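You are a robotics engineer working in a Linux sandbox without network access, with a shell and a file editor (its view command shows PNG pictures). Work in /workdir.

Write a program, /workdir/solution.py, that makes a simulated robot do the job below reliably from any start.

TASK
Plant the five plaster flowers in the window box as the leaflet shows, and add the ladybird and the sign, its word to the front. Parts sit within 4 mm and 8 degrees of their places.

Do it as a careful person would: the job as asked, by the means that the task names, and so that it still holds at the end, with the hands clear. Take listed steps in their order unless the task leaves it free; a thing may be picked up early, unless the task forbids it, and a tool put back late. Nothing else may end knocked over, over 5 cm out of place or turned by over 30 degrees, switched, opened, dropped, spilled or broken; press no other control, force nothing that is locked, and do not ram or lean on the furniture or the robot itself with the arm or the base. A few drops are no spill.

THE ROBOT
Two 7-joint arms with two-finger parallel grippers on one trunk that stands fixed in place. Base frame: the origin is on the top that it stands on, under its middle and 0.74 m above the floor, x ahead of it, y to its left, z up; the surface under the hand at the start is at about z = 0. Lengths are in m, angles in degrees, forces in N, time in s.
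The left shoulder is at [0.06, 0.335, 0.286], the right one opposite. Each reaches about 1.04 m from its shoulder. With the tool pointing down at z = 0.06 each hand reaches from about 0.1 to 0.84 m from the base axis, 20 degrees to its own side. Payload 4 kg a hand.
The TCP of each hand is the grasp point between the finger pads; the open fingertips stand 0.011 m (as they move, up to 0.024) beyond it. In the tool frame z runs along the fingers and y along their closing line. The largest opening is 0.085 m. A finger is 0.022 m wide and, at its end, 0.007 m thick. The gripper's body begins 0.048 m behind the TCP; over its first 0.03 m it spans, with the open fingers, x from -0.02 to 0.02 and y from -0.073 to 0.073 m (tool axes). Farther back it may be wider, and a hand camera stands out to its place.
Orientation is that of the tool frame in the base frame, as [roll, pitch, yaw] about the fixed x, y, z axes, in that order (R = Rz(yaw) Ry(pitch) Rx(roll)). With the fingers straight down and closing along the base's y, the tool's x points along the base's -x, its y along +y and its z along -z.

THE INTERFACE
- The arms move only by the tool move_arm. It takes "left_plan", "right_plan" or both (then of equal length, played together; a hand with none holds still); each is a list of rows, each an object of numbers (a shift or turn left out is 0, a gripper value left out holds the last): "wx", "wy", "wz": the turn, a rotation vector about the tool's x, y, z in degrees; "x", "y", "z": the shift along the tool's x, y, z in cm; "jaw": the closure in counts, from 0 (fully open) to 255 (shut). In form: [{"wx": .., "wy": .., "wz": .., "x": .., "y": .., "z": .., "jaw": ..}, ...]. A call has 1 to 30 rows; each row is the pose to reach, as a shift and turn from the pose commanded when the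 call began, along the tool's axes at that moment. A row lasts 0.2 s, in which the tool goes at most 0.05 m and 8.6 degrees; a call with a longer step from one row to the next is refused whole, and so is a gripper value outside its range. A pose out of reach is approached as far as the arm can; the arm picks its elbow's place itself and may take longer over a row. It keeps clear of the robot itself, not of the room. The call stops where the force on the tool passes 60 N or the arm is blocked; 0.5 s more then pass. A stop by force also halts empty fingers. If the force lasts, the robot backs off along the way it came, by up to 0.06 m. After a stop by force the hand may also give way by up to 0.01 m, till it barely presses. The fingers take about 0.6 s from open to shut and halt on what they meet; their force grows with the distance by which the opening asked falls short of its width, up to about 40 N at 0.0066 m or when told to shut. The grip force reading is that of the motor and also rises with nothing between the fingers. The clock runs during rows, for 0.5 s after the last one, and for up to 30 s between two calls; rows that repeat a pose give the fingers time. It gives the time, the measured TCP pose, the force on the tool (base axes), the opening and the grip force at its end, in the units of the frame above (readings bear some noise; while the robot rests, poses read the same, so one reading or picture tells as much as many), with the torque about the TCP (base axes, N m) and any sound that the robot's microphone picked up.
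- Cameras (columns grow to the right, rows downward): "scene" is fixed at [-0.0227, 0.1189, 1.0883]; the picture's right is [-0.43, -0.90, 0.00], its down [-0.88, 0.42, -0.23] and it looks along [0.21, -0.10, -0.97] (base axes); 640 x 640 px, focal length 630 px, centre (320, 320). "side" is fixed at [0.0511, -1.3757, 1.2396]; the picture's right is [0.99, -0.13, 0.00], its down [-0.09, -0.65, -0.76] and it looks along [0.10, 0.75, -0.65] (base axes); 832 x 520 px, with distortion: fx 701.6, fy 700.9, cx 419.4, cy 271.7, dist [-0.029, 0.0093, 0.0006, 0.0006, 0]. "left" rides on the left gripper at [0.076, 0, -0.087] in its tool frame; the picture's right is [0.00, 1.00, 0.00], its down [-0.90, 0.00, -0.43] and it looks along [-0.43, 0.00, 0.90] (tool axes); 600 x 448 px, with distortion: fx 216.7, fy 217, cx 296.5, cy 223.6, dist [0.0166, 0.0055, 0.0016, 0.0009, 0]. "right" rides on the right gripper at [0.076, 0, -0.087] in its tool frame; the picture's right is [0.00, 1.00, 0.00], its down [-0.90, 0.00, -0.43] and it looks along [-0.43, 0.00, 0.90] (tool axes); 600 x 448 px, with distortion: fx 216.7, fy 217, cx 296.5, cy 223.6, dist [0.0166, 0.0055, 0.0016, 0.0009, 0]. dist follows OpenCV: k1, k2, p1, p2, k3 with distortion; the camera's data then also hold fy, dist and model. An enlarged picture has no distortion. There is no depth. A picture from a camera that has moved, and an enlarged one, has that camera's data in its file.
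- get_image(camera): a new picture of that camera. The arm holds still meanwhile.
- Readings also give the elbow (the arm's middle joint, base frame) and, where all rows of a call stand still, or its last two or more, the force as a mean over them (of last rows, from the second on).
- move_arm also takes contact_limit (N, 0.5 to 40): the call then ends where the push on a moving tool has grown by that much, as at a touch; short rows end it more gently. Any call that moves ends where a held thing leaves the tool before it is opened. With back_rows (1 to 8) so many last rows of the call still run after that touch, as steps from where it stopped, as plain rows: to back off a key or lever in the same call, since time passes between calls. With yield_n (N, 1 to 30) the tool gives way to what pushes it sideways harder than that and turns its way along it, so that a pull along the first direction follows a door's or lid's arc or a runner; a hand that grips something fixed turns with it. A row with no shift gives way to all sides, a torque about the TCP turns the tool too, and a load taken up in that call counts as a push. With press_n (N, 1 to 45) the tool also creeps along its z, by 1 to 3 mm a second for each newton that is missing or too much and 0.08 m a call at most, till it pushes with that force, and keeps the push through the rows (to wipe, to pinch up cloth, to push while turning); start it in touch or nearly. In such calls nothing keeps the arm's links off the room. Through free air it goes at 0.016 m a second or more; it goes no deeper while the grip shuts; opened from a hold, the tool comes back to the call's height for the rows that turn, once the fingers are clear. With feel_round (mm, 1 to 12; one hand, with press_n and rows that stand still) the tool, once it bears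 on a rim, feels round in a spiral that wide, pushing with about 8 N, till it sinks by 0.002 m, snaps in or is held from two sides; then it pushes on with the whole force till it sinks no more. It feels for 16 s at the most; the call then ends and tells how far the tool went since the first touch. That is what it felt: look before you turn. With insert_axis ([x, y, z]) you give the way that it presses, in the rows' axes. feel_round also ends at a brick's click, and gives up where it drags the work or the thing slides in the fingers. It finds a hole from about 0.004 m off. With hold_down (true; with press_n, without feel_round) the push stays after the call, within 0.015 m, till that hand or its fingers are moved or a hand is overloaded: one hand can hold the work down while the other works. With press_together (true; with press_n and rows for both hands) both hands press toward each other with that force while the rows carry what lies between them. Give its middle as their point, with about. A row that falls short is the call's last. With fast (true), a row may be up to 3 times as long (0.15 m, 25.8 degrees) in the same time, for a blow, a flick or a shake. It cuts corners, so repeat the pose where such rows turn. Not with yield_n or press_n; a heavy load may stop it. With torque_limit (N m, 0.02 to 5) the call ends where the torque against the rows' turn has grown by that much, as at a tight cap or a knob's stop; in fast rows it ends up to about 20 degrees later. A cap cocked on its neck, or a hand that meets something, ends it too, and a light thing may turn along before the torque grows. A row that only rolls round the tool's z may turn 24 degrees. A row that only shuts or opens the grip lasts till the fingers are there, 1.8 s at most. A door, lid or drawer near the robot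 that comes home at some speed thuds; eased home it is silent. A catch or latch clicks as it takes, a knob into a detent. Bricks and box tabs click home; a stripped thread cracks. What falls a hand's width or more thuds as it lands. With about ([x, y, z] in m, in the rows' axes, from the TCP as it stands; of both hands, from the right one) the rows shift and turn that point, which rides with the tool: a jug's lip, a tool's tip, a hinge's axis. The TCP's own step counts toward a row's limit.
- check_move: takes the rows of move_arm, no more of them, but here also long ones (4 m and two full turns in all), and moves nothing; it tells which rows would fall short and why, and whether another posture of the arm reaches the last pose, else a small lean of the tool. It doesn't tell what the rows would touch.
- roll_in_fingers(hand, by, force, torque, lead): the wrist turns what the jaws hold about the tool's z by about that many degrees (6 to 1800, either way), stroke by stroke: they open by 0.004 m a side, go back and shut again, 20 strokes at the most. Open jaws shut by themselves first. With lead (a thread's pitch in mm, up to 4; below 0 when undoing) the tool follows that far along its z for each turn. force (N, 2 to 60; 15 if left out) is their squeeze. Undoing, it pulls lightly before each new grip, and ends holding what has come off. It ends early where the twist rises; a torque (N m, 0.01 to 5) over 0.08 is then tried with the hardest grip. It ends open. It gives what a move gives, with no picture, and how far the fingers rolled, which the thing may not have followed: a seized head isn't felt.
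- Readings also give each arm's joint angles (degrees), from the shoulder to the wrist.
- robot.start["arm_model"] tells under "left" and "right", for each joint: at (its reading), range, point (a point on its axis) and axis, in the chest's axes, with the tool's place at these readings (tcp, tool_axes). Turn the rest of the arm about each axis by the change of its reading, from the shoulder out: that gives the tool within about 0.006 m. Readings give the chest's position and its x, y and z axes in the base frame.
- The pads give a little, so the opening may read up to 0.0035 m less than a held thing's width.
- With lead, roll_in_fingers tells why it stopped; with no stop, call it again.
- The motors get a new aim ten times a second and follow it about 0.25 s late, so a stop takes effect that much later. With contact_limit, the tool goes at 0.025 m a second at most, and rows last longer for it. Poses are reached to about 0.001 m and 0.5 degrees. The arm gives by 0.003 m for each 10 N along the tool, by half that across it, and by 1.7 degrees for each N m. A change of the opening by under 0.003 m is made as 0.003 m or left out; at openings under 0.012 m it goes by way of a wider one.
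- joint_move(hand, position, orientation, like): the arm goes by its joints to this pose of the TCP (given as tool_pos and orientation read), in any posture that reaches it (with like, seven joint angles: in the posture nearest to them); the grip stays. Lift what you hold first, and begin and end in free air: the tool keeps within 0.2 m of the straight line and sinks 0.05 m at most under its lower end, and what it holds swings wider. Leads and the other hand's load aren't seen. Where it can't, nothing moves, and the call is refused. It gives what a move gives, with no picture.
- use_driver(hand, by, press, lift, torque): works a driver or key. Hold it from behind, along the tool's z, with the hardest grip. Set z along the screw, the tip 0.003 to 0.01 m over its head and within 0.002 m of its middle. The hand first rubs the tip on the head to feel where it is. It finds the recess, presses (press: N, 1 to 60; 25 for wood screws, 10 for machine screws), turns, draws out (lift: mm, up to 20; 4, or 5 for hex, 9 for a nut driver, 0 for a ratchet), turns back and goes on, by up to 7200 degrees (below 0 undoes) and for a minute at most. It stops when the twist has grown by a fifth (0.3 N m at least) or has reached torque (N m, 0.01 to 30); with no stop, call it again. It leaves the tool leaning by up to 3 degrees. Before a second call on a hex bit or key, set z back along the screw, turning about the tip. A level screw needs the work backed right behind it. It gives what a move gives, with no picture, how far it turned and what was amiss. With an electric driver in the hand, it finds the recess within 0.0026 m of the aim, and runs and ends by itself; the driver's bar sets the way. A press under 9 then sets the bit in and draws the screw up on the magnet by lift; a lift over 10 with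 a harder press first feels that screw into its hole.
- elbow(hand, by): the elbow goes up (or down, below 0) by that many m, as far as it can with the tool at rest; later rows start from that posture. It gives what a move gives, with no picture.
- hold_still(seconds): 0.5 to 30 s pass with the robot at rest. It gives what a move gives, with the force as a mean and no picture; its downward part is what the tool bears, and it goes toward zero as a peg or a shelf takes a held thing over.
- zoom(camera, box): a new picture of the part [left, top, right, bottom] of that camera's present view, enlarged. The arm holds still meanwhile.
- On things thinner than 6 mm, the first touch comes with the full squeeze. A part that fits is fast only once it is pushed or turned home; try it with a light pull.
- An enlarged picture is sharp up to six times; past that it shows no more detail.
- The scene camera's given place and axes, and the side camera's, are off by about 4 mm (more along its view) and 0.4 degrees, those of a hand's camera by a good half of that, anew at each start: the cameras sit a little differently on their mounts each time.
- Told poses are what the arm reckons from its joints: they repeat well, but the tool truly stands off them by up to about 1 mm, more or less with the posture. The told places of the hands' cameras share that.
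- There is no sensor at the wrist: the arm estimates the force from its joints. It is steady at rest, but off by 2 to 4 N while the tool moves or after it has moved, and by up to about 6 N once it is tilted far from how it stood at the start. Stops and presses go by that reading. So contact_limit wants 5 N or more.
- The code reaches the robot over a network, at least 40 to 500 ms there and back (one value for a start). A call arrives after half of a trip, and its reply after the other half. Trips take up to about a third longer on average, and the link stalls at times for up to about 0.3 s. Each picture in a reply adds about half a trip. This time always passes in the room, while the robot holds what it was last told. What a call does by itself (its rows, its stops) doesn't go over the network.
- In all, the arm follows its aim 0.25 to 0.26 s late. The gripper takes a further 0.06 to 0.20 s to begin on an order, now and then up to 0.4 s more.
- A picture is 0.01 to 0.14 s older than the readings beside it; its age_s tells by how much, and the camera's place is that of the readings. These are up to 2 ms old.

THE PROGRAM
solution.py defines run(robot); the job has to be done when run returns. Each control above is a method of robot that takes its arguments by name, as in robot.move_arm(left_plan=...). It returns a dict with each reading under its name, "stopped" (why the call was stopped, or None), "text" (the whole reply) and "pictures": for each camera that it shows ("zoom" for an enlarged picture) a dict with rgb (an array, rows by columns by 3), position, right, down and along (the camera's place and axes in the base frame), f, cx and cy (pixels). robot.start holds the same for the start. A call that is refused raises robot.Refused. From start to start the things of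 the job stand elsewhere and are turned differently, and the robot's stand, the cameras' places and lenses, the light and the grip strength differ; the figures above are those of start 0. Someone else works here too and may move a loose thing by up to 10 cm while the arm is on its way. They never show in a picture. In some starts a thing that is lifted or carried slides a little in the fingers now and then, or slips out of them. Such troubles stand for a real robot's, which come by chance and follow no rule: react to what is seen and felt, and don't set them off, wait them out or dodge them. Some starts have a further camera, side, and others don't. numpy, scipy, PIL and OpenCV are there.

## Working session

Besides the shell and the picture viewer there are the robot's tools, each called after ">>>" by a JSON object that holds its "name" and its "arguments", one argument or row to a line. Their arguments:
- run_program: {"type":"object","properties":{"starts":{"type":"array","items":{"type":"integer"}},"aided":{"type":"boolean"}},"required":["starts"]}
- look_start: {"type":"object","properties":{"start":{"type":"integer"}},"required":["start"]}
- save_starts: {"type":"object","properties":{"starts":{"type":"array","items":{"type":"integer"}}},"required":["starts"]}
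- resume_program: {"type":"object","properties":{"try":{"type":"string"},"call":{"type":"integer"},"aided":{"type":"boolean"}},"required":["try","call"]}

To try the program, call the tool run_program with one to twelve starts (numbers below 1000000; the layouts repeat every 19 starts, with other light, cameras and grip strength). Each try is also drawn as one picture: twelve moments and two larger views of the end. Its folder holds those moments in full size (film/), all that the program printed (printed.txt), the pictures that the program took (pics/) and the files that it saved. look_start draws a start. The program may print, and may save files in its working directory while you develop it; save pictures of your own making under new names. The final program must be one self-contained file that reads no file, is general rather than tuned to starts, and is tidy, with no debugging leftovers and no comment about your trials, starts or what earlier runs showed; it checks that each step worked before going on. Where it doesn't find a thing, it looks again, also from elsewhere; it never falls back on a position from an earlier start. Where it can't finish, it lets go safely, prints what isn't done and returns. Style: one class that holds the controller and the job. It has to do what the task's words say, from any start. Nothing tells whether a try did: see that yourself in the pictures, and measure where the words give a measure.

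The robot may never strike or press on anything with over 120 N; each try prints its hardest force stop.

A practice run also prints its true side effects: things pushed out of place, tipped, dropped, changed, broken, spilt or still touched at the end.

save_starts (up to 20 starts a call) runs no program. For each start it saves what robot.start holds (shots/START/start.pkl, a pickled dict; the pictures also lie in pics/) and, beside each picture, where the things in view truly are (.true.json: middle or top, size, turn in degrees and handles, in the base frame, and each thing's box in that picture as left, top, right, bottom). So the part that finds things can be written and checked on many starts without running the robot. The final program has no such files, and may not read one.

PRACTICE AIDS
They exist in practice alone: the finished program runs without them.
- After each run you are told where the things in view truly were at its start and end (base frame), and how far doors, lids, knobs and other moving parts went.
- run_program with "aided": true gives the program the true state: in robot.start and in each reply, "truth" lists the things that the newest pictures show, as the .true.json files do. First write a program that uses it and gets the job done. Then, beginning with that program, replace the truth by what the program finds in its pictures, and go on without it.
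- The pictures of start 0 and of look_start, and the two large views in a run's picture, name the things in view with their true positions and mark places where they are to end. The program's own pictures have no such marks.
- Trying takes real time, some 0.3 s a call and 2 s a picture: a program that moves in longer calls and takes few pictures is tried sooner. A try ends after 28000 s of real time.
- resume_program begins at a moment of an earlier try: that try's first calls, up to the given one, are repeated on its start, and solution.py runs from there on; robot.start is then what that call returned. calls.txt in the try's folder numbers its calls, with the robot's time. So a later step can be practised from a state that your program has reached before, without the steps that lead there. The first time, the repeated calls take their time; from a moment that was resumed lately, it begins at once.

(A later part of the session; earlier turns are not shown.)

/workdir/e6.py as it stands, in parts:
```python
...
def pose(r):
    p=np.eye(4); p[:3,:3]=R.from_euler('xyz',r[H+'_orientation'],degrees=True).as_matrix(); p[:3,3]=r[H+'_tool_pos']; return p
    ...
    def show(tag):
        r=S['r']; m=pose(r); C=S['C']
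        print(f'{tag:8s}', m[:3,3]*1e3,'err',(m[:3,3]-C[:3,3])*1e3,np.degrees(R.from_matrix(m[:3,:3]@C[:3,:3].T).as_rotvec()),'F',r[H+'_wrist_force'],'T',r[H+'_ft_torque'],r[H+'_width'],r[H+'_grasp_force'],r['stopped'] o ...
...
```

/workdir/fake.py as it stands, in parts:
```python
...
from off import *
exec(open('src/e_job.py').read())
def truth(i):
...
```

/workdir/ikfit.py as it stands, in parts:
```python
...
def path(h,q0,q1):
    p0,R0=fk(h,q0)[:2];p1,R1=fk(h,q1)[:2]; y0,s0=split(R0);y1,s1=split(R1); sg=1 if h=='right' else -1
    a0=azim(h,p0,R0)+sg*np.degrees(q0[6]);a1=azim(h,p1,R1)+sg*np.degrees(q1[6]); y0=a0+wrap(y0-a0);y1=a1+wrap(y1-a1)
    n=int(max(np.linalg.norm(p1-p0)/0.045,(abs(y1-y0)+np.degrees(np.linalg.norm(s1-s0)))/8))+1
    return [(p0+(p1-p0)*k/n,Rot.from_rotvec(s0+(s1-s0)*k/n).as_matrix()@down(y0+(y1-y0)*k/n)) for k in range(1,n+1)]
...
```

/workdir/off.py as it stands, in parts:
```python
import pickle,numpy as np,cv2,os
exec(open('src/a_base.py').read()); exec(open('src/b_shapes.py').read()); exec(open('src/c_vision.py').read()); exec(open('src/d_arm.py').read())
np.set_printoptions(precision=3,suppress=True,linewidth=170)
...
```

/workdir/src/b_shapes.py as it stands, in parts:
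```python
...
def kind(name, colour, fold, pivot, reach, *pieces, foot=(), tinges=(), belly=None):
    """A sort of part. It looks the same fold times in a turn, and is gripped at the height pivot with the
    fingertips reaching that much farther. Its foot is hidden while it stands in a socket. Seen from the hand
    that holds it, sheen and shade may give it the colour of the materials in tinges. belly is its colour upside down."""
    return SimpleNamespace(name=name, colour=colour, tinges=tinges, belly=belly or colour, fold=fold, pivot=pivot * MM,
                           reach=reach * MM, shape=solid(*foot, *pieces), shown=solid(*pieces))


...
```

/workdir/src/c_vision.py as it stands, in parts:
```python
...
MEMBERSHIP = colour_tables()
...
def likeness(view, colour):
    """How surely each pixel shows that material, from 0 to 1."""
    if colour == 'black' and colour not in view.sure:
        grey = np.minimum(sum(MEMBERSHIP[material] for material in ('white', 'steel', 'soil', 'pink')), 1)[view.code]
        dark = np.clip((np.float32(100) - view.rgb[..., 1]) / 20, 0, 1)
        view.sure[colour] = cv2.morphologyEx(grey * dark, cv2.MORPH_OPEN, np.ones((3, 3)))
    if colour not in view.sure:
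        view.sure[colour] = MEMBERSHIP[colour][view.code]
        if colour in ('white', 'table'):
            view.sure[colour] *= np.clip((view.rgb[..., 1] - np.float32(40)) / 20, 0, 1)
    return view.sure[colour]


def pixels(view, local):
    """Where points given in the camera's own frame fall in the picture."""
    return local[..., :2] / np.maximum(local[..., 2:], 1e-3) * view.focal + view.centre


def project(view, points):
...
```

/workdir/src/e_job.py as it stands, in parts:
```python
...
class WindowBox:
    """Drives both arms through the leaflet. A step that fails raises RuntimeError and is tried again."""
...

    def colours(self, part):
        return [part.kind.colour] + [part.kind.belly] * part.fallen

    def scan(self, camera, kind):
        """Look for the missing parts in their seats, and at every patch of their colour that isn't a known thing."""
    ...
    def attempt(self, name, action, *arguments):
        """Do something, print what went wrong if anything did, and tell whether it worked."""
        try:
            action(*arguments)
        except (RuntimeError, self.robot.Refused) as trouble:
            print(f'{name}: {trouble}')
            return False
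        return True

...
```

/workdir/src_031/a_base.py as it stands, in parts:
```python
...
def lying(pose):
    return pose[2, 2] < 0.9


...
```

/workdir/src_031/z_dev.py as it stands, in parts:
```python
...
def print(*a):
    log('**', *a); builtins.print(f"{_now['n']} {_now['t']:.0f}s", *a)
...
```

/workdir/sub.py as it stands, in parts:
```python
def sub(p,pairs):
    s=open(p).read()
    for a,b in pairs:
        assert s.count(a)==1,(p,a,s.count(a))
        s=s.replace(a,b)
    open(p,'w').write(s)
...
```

```bash
cd /workdir && cat src/d_arm.py src/z_dev.py build.py
```

```text
# ---------------------------------------------------------------- the arms

def other(hand):
    return HANDS[hand == 'left']


def arm_model(start, hand):
    model = SimpleNamespace(**{name: np.array(values, float) for name, values in start['arm_model'][hand].items()})
    model.axis /= norm(model.axis, axis=1, keepdims=True)
    model.chest, model.tool = frame(*start['chest position']), frame(*model.tcp)
    model.tool[:3, :3] = Rotation.from_matrix(model.tool_axes.T).as_matrix()
    return model


def chain(model, angles):
    """For rows of joint angles: the frames of the tool, and the points and axes of the joints."""
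    pose, points, axes = np.tile(model.chest, (len(angles), 1, 1)), [], []
    for point, axis, turn in zip(model.point, model.axis, (angles - model.at).T):
        points.append(pose[:, :3, :3] @ point + pose[:, :3, 3])
        axes.append(pose[:, :3, :3] @ axis)
        step = np.tile(np.eye(4), (len(angles), 1, 1))
        step[:, :3, :3] = Rotation.from_rotvec(turn[:, None] * axis, degrees=True).as_matrix()
        step[:, :3, 3] = point - step[:, :3, :3] @ point
        pose = pose @ step
    return pose @ model.tool, np.stack(points, 1), np.stack(axes, 1)


def follow(model, angles, goals, swivel=True):
    """Joint angles that bring the tool to the goals by the shortest way, and what each posture costs (inf if it won't do)."""
    angles, going = np.array(angles, float), np.arange(len(goals))
    for _ in range(25):
        tools, points, axes = chain(model, angles[going])
        miss = np.c_[goals[going, :3, 3] - tools[:, :3, 3],
                     Rotation.from_matrix(goals[going, :3, :3] @ tools[:, :3, :3].transpose(0, 2, 1)).as_rotvec()]
        slopes = np.concatenate([np.cross(axes, tools[:, None, :3, 3] - points), axes], 2)
        slopes[:, 2] *= swivel
        step = (slopes @ np.linalg.solve(slopes.transpose(0, 2, 1) @ slopes + 1e-4 * np.eye(6), miss[..., None]))[..., 0]
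        angles[going] += step / np.maximum(1, abs(step).max(1, keepdims=True) / 0.25) / DEG
        going = going[norm(miss, axis=1) > 0.001]
        if not len(going):
            break
    margin = np.minimum(angles - model.range[:, 0] - [0, 0, 130, 15, 50, 0, 0], model.range[:, 1] - angles - [0, 0, 130, 0, 50, 0, 0])
    cost = np.where(margin.min(1) < 2.5, np.inf, (np.clip(1 - margin / 14, 0, 1) ** 2).sum(1) * 2)
    cost[going] = np.inf
    return angles, cost


def upright_posture(model, goals):
    """Joint angles with the elbow straight up for each goal, and their costs."""
    wrist = goals[:, :3, 3] - 0.31 * goals[:, :3, 2] - model.point[0]
    bearing, yaw = np.arctan2(wrist[:, 1], wrist[:, 0]) / DEG, np.arctan2(goals[:, 1, 0], goals[:, 0, 0]) / DEG
    angles = np.tile([0.0, 25, 0, 100, 0, 55, 0], (len(goals), 1))
    angles[:, [0, 6]] = np.sign(model.axis[0, 2]) * np.c_[bearing, wrap(yaw - bearing)]
    return follow(model, wrap(follow(model, angles, goals, False)[0]), goals, False)


def drawn_in(model, angles, radius):
    """The pose and the posture with the same turn of shoulder and wrist, the tool pointing down that far from the arm's base."""
    posture = np.array([[angles[0], 0, 0, 100, 0, 80, angles[6]]])
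    tool = chain(model, posture)[0][0]
    way = (tool[:3, 3] - model.point[0])[:2]
    pose = frame(*model.point[0, :2] + radius * way / norm(way), 0.33, heading(tool), roll=180)
    return pose, follow(model, posture, pose[None], False)[0][0]


def balls(start, end, radius, count=8):
    """A rod as a row of balls (x, y, z, radius)."""
    return np.c_[np.linspace(start, end, count), np.full(count, radius)]


def arm_balls(model, angles):
    """Upper arm, forearm and hand, with some room to spare."""
    tools, points, _ = chain(model, np.array([angles], float))
    shoulder, elbow, wrist = points[0, [1, 3, 5]]
    return np.vstack([balls(shoulder, elbow, 0.07), balls(elbow, wrist, 0.065),
                      balls(wrist, carry(tools[0], [0, 0, -0.04]), 0.065), balls(*carry(tools[0], [[0, 0, -0.08], [0.05, 0, -0.11]]), 0.085, 2)])


def fingertip(width):
    """How far the fingertips stand beyond the TCP at an opening."""
    return np.sqrt(0.05715 ** 2 - (width / 2 - 0.0049) ** 2) - 0.0325


def hand_boxes(width, load=None):
    """The half of the hand on its +y side as boxes (middle, half size): the finger first, the load last."""
    side, tip = width / 2 / MM, fingertip(width) / MM
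    bounds = MM * np.array([
        [-11, side, tip - 38, 11, side + 12, tip], [-14, side, tip - 46, 14, side + 24, tip - 28],
        [-20, side, tip - 62, 20, side + 34, tip - 42], [-20, 14, -95, 20, 70, tip - 58], [-20, 0, -100, 20, 40, -47],
        [-55, 0, -122, 20, 18, -78], [20, 0, -116, 97, 20, -78], [-38, 0, -140, 38, 38, -95],
        [35, 0, -170, 78, 45, -135], [-47, 0, -360, 47, 47, -140]])
    if load is not None:
        bounds = np.vstack([bounds, np.r_[load.min(0) * [1, 0, 1], load[:, 0].max(), abs(load[:, 1]).max(), load[:, 2].max()]])
    return np.c_[bounds[:, 3:] + bounds[:, :3], bounds[:, 3:] - bounds[:, :3]] / 2


HAND = hand_boxes(0.085)


def farthest(tool, boxes, way):
    """How far the hand stands out in a direction of the base frame."""
    local = way @ tool[:3, :3]
    local[1] = abs(local[1])
    return way @ tool[:3, 3] + (boxes[:, :3] @ local + boxes[:, 3:] @ abs(local)).max()


def clearance(tool, boxes, things):
    """The least distance from the hand to things given as balls, 20 mm at the most."""
    local = (things[:, :3] - tool[:3, 3]) @ tool[:3, :3]
    local[:, 1] = abs(local[:, 1])
    close = (np.maximum(local - (boxes[:, :3] + boxes[:, 3:]).max(0), (boxes[:, :3] - boxes[:, 3:]).min(0) - local).max(1)
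             < things[:, 3] + 0.02)
    beyond = abs(local[close, None] - boxes[:, :3]) - boxes[:, 3:]
    return (norm(np.maximum(beyond, 0), axis=2) + np.minimum(beyond.max(2), 0) - things[close, 3:]).min(initial=0.02)


def at_cruise(tool, boxes):
    """The tool, raised so that hand and load pass over the flowers."""
    return raised(tool, max(0, CRUISE + farthest(tool, boxes, -UP)))


def make_grip(kind, pose, width, cost=0.0):
    """A way to hold a part: pose is the tool's frame in the part's."""
    return SimpleNamespace(pose=pose, width=width, cost=cost,
                           boxes=hand_boxes(width + SPARE, carry(inv(pose), kind.shape.skin)))


def grips(kind, lies):
    """All grips in which the pads meet a part at opposite places, with the tool leaning by up to 45 degrees.

    Where the ground keeps a leaning pad from reaching down far enough, the part is taken nearer to the pad's lower corner.
    A part that has fallen over is best taken so that the tool has least to lean to set it upright; a stem, at worst, by its foot.
    """
    rest = lies if lying(lies) else np.eye(4)
    ground, along = carry(rest, kind.shape.skin)[:, 2].min(), rest[:2, 2 if abs(rest[2, 2]) < 0.95 else 0]
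    may_roll = lying(rest) and np.ptp(kind.shape.skin, axis=0).max() < 0.05
    found = []
    for pivot, turn in product([kind.pivot, 0.02] if lying(rest) and kind.fold == 24 else [kind.pivot],
                               np.arange(0, 360 if lying(rest) else 360 / kind.fold, 18 if kind is STAR else 15)):
        spot = carry(rest, [0, 0, pivot])
        level, height = inv(rest) @ frame(*spot, np.arctan2(along[1], along[0]) / DEG + turn), spot[2] - ground
        x, y, z = carry(inv(level), kind.shape.skin).T
        between = (abs(x) < 0.0115) & (z > -kind.reach)
        x, y = x[between], y[between]
        width, (first, second) = np.ptp(y), (x[y > y.max() - 0.5 * MM], x[y < y.min() + 0.5 * MM])
        skew = max(first.min(), second.min()) - min(first.max(), second.max())
        if width > 0.068 or skew > (0.3 if may_roll else 0.03) * width or kind is SIGN and abs(level[1, 1]) > 0.2:
            continue
        wobble = max(0, 1 - max(np.ptp(first), np.ptp(second)) / 0.012) * (width / 0.04) ** 2
        for lean in (0, -15, 15, -30, 30, -45, 45):
            sin, cos = abs(np.sin(lean * DEG)), np.cos(lean * DEG)
            too_low = max(0, kind.reach * cos + 0.011 * sin + min(2.5 * MM, 0.3 * height) - height)
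            aside = min(too_low / (sin + 1e-9), 0.011 * sin)
            reach = kind.reach - (too_low - aside * sin) / cos
            pose = (level @ frame(y=(y.max() + y.min()) / 2, roll=180)
                    @ frame(pitch=lean) @ frame(np.sign(lean) * aside, 0, reach - fingertip(width)))
            cost = (lean / 30) ** 2 + abs(lean) / 60 + wobble + 0.3 * (skew > 0) + (kind is LEAF and turn % 90 > 0)
            if lying(rest):
                rights = pivot == kind.pivot and abs(level[2, 1]) < 0.15
                cost += 10 * max(skew, 0) / width + (abs(upright_lean(pose)) / 5 if rights else 40)
            found.append(make_grip(kind, pose, width, cost))
    return found


def upright_lean(grip_pose):
    """How the tool leans when it holds a part upright in this grip."""
    return np.arctan2(grip_pose[2, 0], -grip_pose[2, 2]) / DEG


def set_down(kind, grip):
    """The poses in which a part in this grip can be set on the table, the best first: upright, or as near to its side as may be."""
    upright = upright_lean(grip.pose)
    leans = [upright] * int(abs(upright) < 61) + [np.clip(upright - 88 * np.sign(upright), -most, most) for most in (55, 45)]
    poses = [frame(roll=180) @ frame(pitch=lean) @ inv(grip.pose) for lean in leans]
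    return [frame(*-carry(pose, kind.shape.middle)[:2], -carry(pose, kind.shape.skin)[:, 2].min()) @ pose for pose in poses]


def make_route(hand, grip, place, depth, host):
    """The tool's way to a part at a place: from high down to near, along the fingers to entry, and straight down to low."""
    way = place[:3, 2] if place[2, 2] > 0.99 else UP
    low = place @ grip.pose
    entry = frame(*way * (depth + ENTRY)) @ low
    near = entry @ frame(z=-0.06)
    return SimpleNamespace(hand=hand, grip=grip, place=place, depth=depth, host=host, way=way, low=low, entry=entry, near=near,
                           high=at_cruise(near, grip.boxes), postures=[], cost=0.0, crowding=None)


def early_release(route):
    """How far short of its end a route has to stop, so that the stem between the fingers keeps off the palm."""
    if route.host:
        stem = np.pad(carry(route.host.pose, route.host.kind.shape.skin), ((0, 0), (0, 1)))
        for height in np.arange(0, route.depth, 0.002):
            if clearance(raised(route.low, height), route.grip.boxes[3:len(HAND)], stem) > 0.003:
                return height
    return 0.0


import os, pickle, time, builtins, traceback
np.set_printoptions(precision=2, suppress=True, linewidth=200)
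cv2.setNumThreads(1)
_log = open('log.txt', 'w', buffering=1)
_now = dict(n=0, t=0, view=None, box=None)
def log(*a): builtins.print(f"{_now['n']:4d} {_now['t']:6.1f}", *a, file=_log)
def print(*a):
    log('**', *a); builtins.print(f"{_now['n']} {_now['t']:.0f}s", *a)
def _mm(g): return '(' + ' '.join(f'{v:.1f}' for v in g[:3] * 1e3) + ' | ' + ' '.join(f'{v:.1f}' for v in g[3:] / DEG) + ')'
def _pose(p): return 'None' if p is None else f'[{p[0,3]*1e3:.1f} {p[1,3]*1e3:.1f} {p[2,3]*1e3:.1f} y{heading(p):.1f} lean{np.degrees(np.arccos(np.clip(abs(p[2,2]),0,1))):.1f}]'
def _pack(reply):
    r = dict(reply); r['pictures'] = {k: {**p, 'rgb': cv2.imencode('.png', np.ascontiguousarray(p['rgb']), [cv2.IMWRITE_PNG_COMPRESSION, 1])[1]} for k, p in (reply.get('pictures') or {}).items()}
    return r
class _Rec:
    def __init__(s, robot):
        s.r, s.start, s.Refused = robot, robot.start, robot.Refused
        s.f = None
        if s.f: pickle.dump(('start', {}, _pack(robot.start)), s.f)
    def __getattr__(s, name):
        def call(**k):
            try: r = getattr(s.r, name)(**k)
            except s.Refused as e:
                log('REFUSED', name, e)
                if s.f: pickle.dump((name, k, str(e)), s.f)
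                raise
            if s.f: pickle.dump((name, k, _pack(r)), s.f); s.f.flush()
            _now['n'] += 1; _now['t'] = r.get('time', _now['t'])
            h = k.get('hand') or ('left' if 'left_plan' in k else 'right' if 'right_plan' in k else None)
            if h:
                extra = [l.replace('the force on the tool changed by as much as was asked; the commanded pose now lies on the row\'s line, as far along as the tool got', 'TOUCH') for l in r['text'].split('\n') if l and not l.startswith(('left', 'right', 'chest', 'time'))]
                what = 'jm' if name == 'joint_move' else 'jaw' if 'jaw' in k[h + '_plan'][0] else 'feel' if 'contact_limit' in k else 'ROUND' if 'feel_round' in k else 'mv'
                log('   ', what, h[0], np.array(r[h + '_tool_pos']) * 1e3, r[h + '_orientation'], 'q', np.int32(np.round(r[h + '_joint angles'])), 'F', r[h + '_wrist_force'], f"w {r[h + '_width']*1e3:.1f}", r[h + '_grasp_force'], *extra)
            return r
        return call
_fits = []
_fit = fit
def fit(view, shape, colours, pose, spread, reach, about=None):
    out = _fit(view, shape, colours, pose, spread, reach, about); _fits.append((view, shape, colours, *out)); return out
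def _show(tag):
    os.makedirs('ov', exist_ok=True)
    for view in {id(f[0]): f[0] for f in _fits}.values():
        im = view.rgb[..., ::-1].copy(); best = {}
        for f in _fits:
            if f[0] is view and f[4] >= best.get(id(f[1]), (0,) * 5)[4] - .03: best[id(f[1])] = f
        for k, (_, shape, colours, pose, share) in enumerate(best.values()):
            for col in colours:
                for p in border(view, shape, inv(view.pose) @ pose, col)[0][::2]:
                    cv2.circle(im, tuple(np.int32(p * 16)), 12, (255, 0, 255) if col not in ('pink', 'purple', 'red') else (0, 255, 255), -1, cv2.LINE_AA, 4)
            cv2.putText(im, f'{colours[0]} {share:.2f}', (4, 34 + 16 * k), 0, .5, (0, 255, 255), 1)
        cv2.putText(im, f"{_now['n']} {tag}", (4, 16), 0, .5, (0, 255, 255), 1)
        cv2.imwrite(f"ov/{_now['n']:04d}_{tag}.jpg", im)
def _wrap(name, after, show=None):
    f = getattr(WindowBox, name)
    def g(self, *a, **k):
        if show and name != 'measure_place': _fits.clear()
        pre = SimpleNamespace(grip=self.grip, planter=self.planter.pose, poses={id(p): p.pose for p in self.parts}, fits=len(_fits))
        try: out = f(self, *a, **k)
        except RuntimeError:
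            if show: _show(show + '_fail')
            raise
        after(self, out, pre, *a, **k)
        if show and name != 'measure_load': _show(show)
        return out
    setattr(WindowBox, name, g)
def _sh(pre): return [round(float(f[4]), 2) for f in _fits[pre.fits:]][-8:]
_lt = lettering
def lettering(view, pose):
    o = _lt(view, pose); log('letters', f'{o[0]:.3f}', o[1]); return o
_wrap('measure', lambda s, o, pre, part, hand: log('measure', part.kind.name, o, _pose(part.pose), _mm(gap(pre.poses[id(part)], part.pose)), _sh(pre)), 'measure')
_wrap('measure_load', lambda s, o, pre, view: log('load', _mm(gap(inv(pre.grip.pose), inv(s.grip.pose))), 'tool axes', _mm(gap(pre.grip.pose, s.grip.pose)), _sh(pre)), 'hover')
_ml = WindowBox.measure_load
def _measure_load(self, view):
    kind, tool = self.held.kind, self.tools[self.hand]
    log('loose', kind.name)
    pickle.dump(dict(kind=kind.name, told=view.told, pose=view.pose, focal=view.focal, centre=view.centre, tool=tool, grip=self.grip.pose, gains=self.gains[self.hand]), open(f"hover{_now['n']}.pkl", 'wb'))
    return _ml(self, view)
WindowBox.measure_load = _measure_load
_wrap('measure_place', lambda s, o, pre, view, step: log('place', _pose(o), 'planter', _pose(s.planter.pose), 'rel', None if o is None else _mm(gap(pre.planter @ step.place, o)), _sh(pre)), 'hover')
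_wrap('planter_stands', lambda s, o, pre, hand: log('stands', o, _sh(pre)), 'stands')
_wrap('lower', lambda s, o, pre, route: log('LOWER', o, 'off', _mm(gap(route.place, s.tools[route.hand] @ inv(route.grip.pose))), 'early', early_release(route)))
_wrap('spot', lambda s, o, pre, thing, views: log('spot', thing.name, o, _pose(thing.pose)))
_wrap('calibrate', lambda s, o, pre, hand: log('calibrated', hand, len(o), _mm(gap(np.eye(4), s.mounts[hand])), _pose(s.planter.pose)))
_wrap('scan', lambda s, o, pre, camera, kind: log('scan', camera, [p.kind.name + _pose(p.pose) for p in s.parts if p.pose is not None and pre.poses[id(p)] is None], 'missing', [p.kind.name for p in s.missing()]), 'scan')
_wrap('cheapest', lambda s, o, pre, plans: log('plan', f'{o[0]:.2f}', o[1] and (o[1].hand, _pose(o[1].low), f'w {o[1].grip.width*1e3:.0f} tight {o[1].crowding:.2f}')))
_co = WindowBox.carry_out
def _carry_out(self, step):
    log('=====', step.kind.name, f'x {step.place[0,3]*1e3:.0f} cpu {time.process_time():.0f}'); _co(self, step)
    if step.part: log('done', step.kind.name, _mm(gap(self.planter.pose @ step.place, step.part.pose)))
WindowBox.carry_out = _carry_out
def run(robot):
    box = _now['box'] = WindowBox(_Rec(robot)); log('walls', box.walls)
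    try: box.run()
    except Exception:
        log(traceback.format_exc()); raise
    log(f'cpu {time.process_time():.0f}')
import sys,glob
src=''.join(open(f).read() for f in sorted(glob.glob('/workdir/src/[a-e]_*.py')))
if 'dev' in sys.argv: src+='\n\n'+open('/workdir/src/z_dev.py').read()
for a in sys.argv[1:]:
    if a.endswith('.py'): src+='\n\n'+open(a).read()
open('/workdir/solution.py','w').write(src)
print(len(src.splitlines()),'lines')
```

```bash
cd /workdir && cat > /tmp/p.py <<'EOF'
import sys; sys.path.insert(0,'/workdir')
from sub import sub
sub('src/a_base.py',[("    return pose[2, 2] < 0.9\n","    return bool(pose[2, 2] < 0.9)\n")])
sub('src/e_job.py',[
("""    def colours(self, part):
        return [part.kind.colour] + [part.kind.belly] * part.fallen
""","""    def colours(self, part):
        \"\"\"The colours by which a part may show.\"\"\"
        return [part.kind.colour, part.kind.belly] if part.fallen else [part.kind.colour]
"""),
("""        except (RuntimeError, self.robot.Refused) as trouble:
""","""        except Exception as trouble:
"""),
])
sub('src/c_vision.py',[
("""    if colour == 'black' and colour not in view.sure:
        grey = np.minimum(sum(MEMBERSHIP[material] for material in ('white', 'steel', 'soil', 'pink')), 1)[view.code]
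        dark = np.clip((np.float32(100) - view.rgb[..., 1]) / 20, 0, 1)
        view.sure[colour] = cv2.morphologyEx(grey * dark, cv2.MORPH_OPEN, np.ones((3, 3)))
    if colour not in view.sure:
        view.sure[colour] = MEMBERSHIP[colour][view.code]
        if colour in ('white', 'table'):
            view.sure[colour] *= np.clip((view.rgb[..., 1] - np.float32(40)) / 20, 0, 1)
    return view.sure[colour]
""","""    if colour not in view.sure:
        brightness = np.float32(view.rgb[..., 1])
        if colour == 'black':
            grey = np.minimum(sum(MEMBERSHIP[material] for material in ('white', 'steel', 'soil', 'pink')), 1)[view.code]
            sure = cv2.morphologyEx(grey * np.clip((100 - brightness) / 20, 0, 1), cv2.MORPH_OPEN, np.ones((3, 3)))
        elif colour in ('white', 'table'):
            sure = MEMBERSHIP[colour][view.code] * np.clip((brightness - 40) / 20, 0, 1)
        else:
            sure = MEMBERSHIP[colour][view.code]
        view.sure[colour] = sure
    return view.sure[colour]
""")])
sub('src/z_dev.py',[
("""def run(robot):
""","""def _attempt(self, name, action, *arguments):
    def act():
        try: action(*arguments)
        except (RuntimeError, self.robot.Refused): raise
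        except Exception:
            print('BUG', traceback.format_exc()); raise
    return _at(self, name, act)
_at = WindowBox.attempt
WindowBox.attempt = _attempt
def run(robot):
""")])
EOF
python /tmp/p.py && python build.py dev && python - <<'EOF'
import numpy as np
print(np.__version__, (100-np.float32(np.zeros((2,2)))).dtype, (np.float32(np.zeros((2,2)))/20).dtype)
EOF
cat fake.py | head -80; ls runs | tail -5; cat runs/032*52*/calls.txt | tail -30
```

```text
1690 lines
2.3.5 float32 float32
import sys,time,glob
from off import *
exec(open('src/e_job.py').read())
def truth(i):
    seen={}
    for f in glob.glob(f'shots/{i}/pics/*.true.json'):
        for t in json.load(open(f))['things']: seen[(t['name'],tuple(t['centre']))]=t
    return list(seen.values())
class Fake:
    class Refused(Exception): pass
    def __init__(s,i):
        s.start=start(i); s.st=dict(s.start); s.m={h:arm_model(s.start,h) for h in HANDS}; s.t=0; s.w=None
    def put(s,h,T,q):
        s.st=dict(s.st); s.st[h+'_tool_pos']=T[:3,3].tolist(); s.st[h+'_orientation']=Rotation.from_matrix(T[:3,:3]).as_euler('xyz',degrees=True).tolist(); s.st[h+'_joint angles']=list(q); s.st['stopped']=None
        return s.st
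    def move_arm(s,**k):
        h='left' if 'left_plan' in k else 'right'; rows=k[h+'_plan']; T0=toolpose(s.st,h); q=s.st[h+'_joint angles']
        if 'jaw' in rows[0]:
            w=.0852-rows[0]['jaw']*.000334; s.st=dict(s.st); g=s.low and abs(s.st[h+'_width']-.019-w)<.0011; s.st[h+'_width']=s.st[h+'_width']-.014 if g else w; s.st[h+'_grasp_force']=20*g; s.t+=1.2; return s.st
        for r in rows[::3]+rows[-1:]:
            T=T0@nudge([r['x']/100,r['y']/100,r['z']/100,r['wx']*DEG,r['wy']*DEG,r['wz']*DEG]); q,c=follow(s.m[h],[q],T[None]); q=q[0]
        if np.isinf(c[0]): print('      !! limit',h,q.round())
        s.t+=.5+.2*len(rows); s.low='contact_limit' in k
        return s.put(h,T,q)
    def joint_move(s,hand,position,orientation,like):
        s.t+=1.5+abs(np.array(like)-s.st[hand+'_joint angles']).max()/22; s.low=False
        return s.put(hand,frame(*position,*orientation[::-1]),like)
class W(WindowBox):
    def look(s,*a,**k): return None
    def measure(s,p,h): return True
    def measure_load(s,v): pass
    def measure_place(s,v,step): return s.goal(step)
    def planter_stands(s,h): return True
    def lower(s,r):
        s.move(r.hand,r.entry,raised(r.low,early_release(r))); return True
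    def cheapest(s,plans):
        c,r=super().cheapest(plans)
        if r is not None:
            lean=np.degrees(np.arccos(np.clip(-r.low[2,2],-1,1)))
            s.nt+=f' [{r.hand[0]} c{c:.1f} t{r.crowding:.1f} l{lean:.0f} w{r.grip.width*1e3:.0f}'+(f' e{early_release(r)*1e3:.0f}' if early_release(r) else '')+']'
            s.worst=max(s.worst,c)
        else: s.nt+=' [none]'; s.worst=99
        return c,r
    def leg(s,*a):
        o=super().leg(*a); s.tt.append(round(o[0],1)); return o
    def travel(s,hand,goal,posture):
        s.tt=[]; q=s.angles(hand)
        try: super().travel(hand,goal,posture)
        finally:
            if len(s.tt)>1: print('      travel',hand,q.round(),posture.round(),*s.tt[:15])
    def put_aside(s): s.nt+=' ASIDE'; super().put_aside()
NAMES={'red rose head':ROSE,'yellow daisy head':YELLOW,'pink daisy head':PINK,'purple bud head':BUD,'blue star flower head':STAR,'leaf pair':LEAF}
def setup(i,cls=W):
    f=Fake(i); w=cls(f); T=truth(i); f.w='grip'; f.low=False; w.nt=''; w.worst=0
    P=[t for t in T if 'planter' in t['name']][0]; L=[t for t in T if t['name']=='long stem'][0]
    w.shift(w.planter,frame(*P['centre'][:2],0,P['yaw'])); w.shift(w.rack,frame(*L['centre'][:2],0,L['yaw'])@frame(.035,-.072))
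    for t in T:
        if t['name'] in NAMES:
            p=[p for p in w.missing() if p.kind is NAMES[t['name']]][0]; p.pose=frame(*t['centre'][:2],0,t['yaw'])
    rose=[p for p in w.parts if p.kind is ROSE][0]; best=(0,None)
    for v in w.views.values():
        for m,t in patches(v,'red',.012,4e-4,16e-4):
            if norm(m[:2]-rose.pose[:2,3])>.035 and t>.2:
                p,o,sh=recognise(v,LADYBIRD.shape,['red'],frame(*m[:2]),[0,90,180,270],.01)
                if o>best[0]: best=(o,p)
    [p for p in w.parts if p.kind is LADYBIRD][0].pose=best[1]
    w.map_others(list(w.views.values()))
    return f,w
if __name__=='__main__':
  for i in map(int,sys.argv[1:]):
    f,w=setup(i); t0=time.time(); print('== layout',i,'others',len(w.others),'lady',w.parts[6].pose[:2,3])
    for step in w.steps:
        w.nt=''; w.worst=0; w.carry_out(step)
        if w.worst>6 or len(sys.argv)==2: print(f'  {step.kind.name:13s}',w.nt)
    print(f'  cpu {time.time()-t0:.0f} sim {f.t:.0f}',[s.kind.name for s in w.steps if not s.part])
031_start78
031_start79
031_start80
032_start52
032_start75
43 95.6 s zoom
44 97.5 s move_arm
45 101.4 s move_arm
46 102.4 s move_arm
47 103.4 s move_arm
48 104.8 s move_arm
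49 106.4 s move_arm
50 107.4 s move_arm
51 108.5 s move_arm
52 109.7 s move_arm
53 109.8 s get_image
54 110.0 s zoom
55 116.8 s joint_move
56 119.3 s move_arm
57 119.4 s zoom
58 125.5 s move_arm
59 129.2 s move_arm
60 131.1 s move_arm
61 132.1 s move_arm
62 133.5 s move_arm
63 135.7 s move_arm
64 143.8 s joint_move
65 146.2 s move_arm
66 149.4 s move_arm
67 152.0 s move_arm
68 153.0 s move_arm
69 154.0 s move_arm
70 155.2 s move_arm
71 155.4 s get_image
72 155.6 s zoom
```

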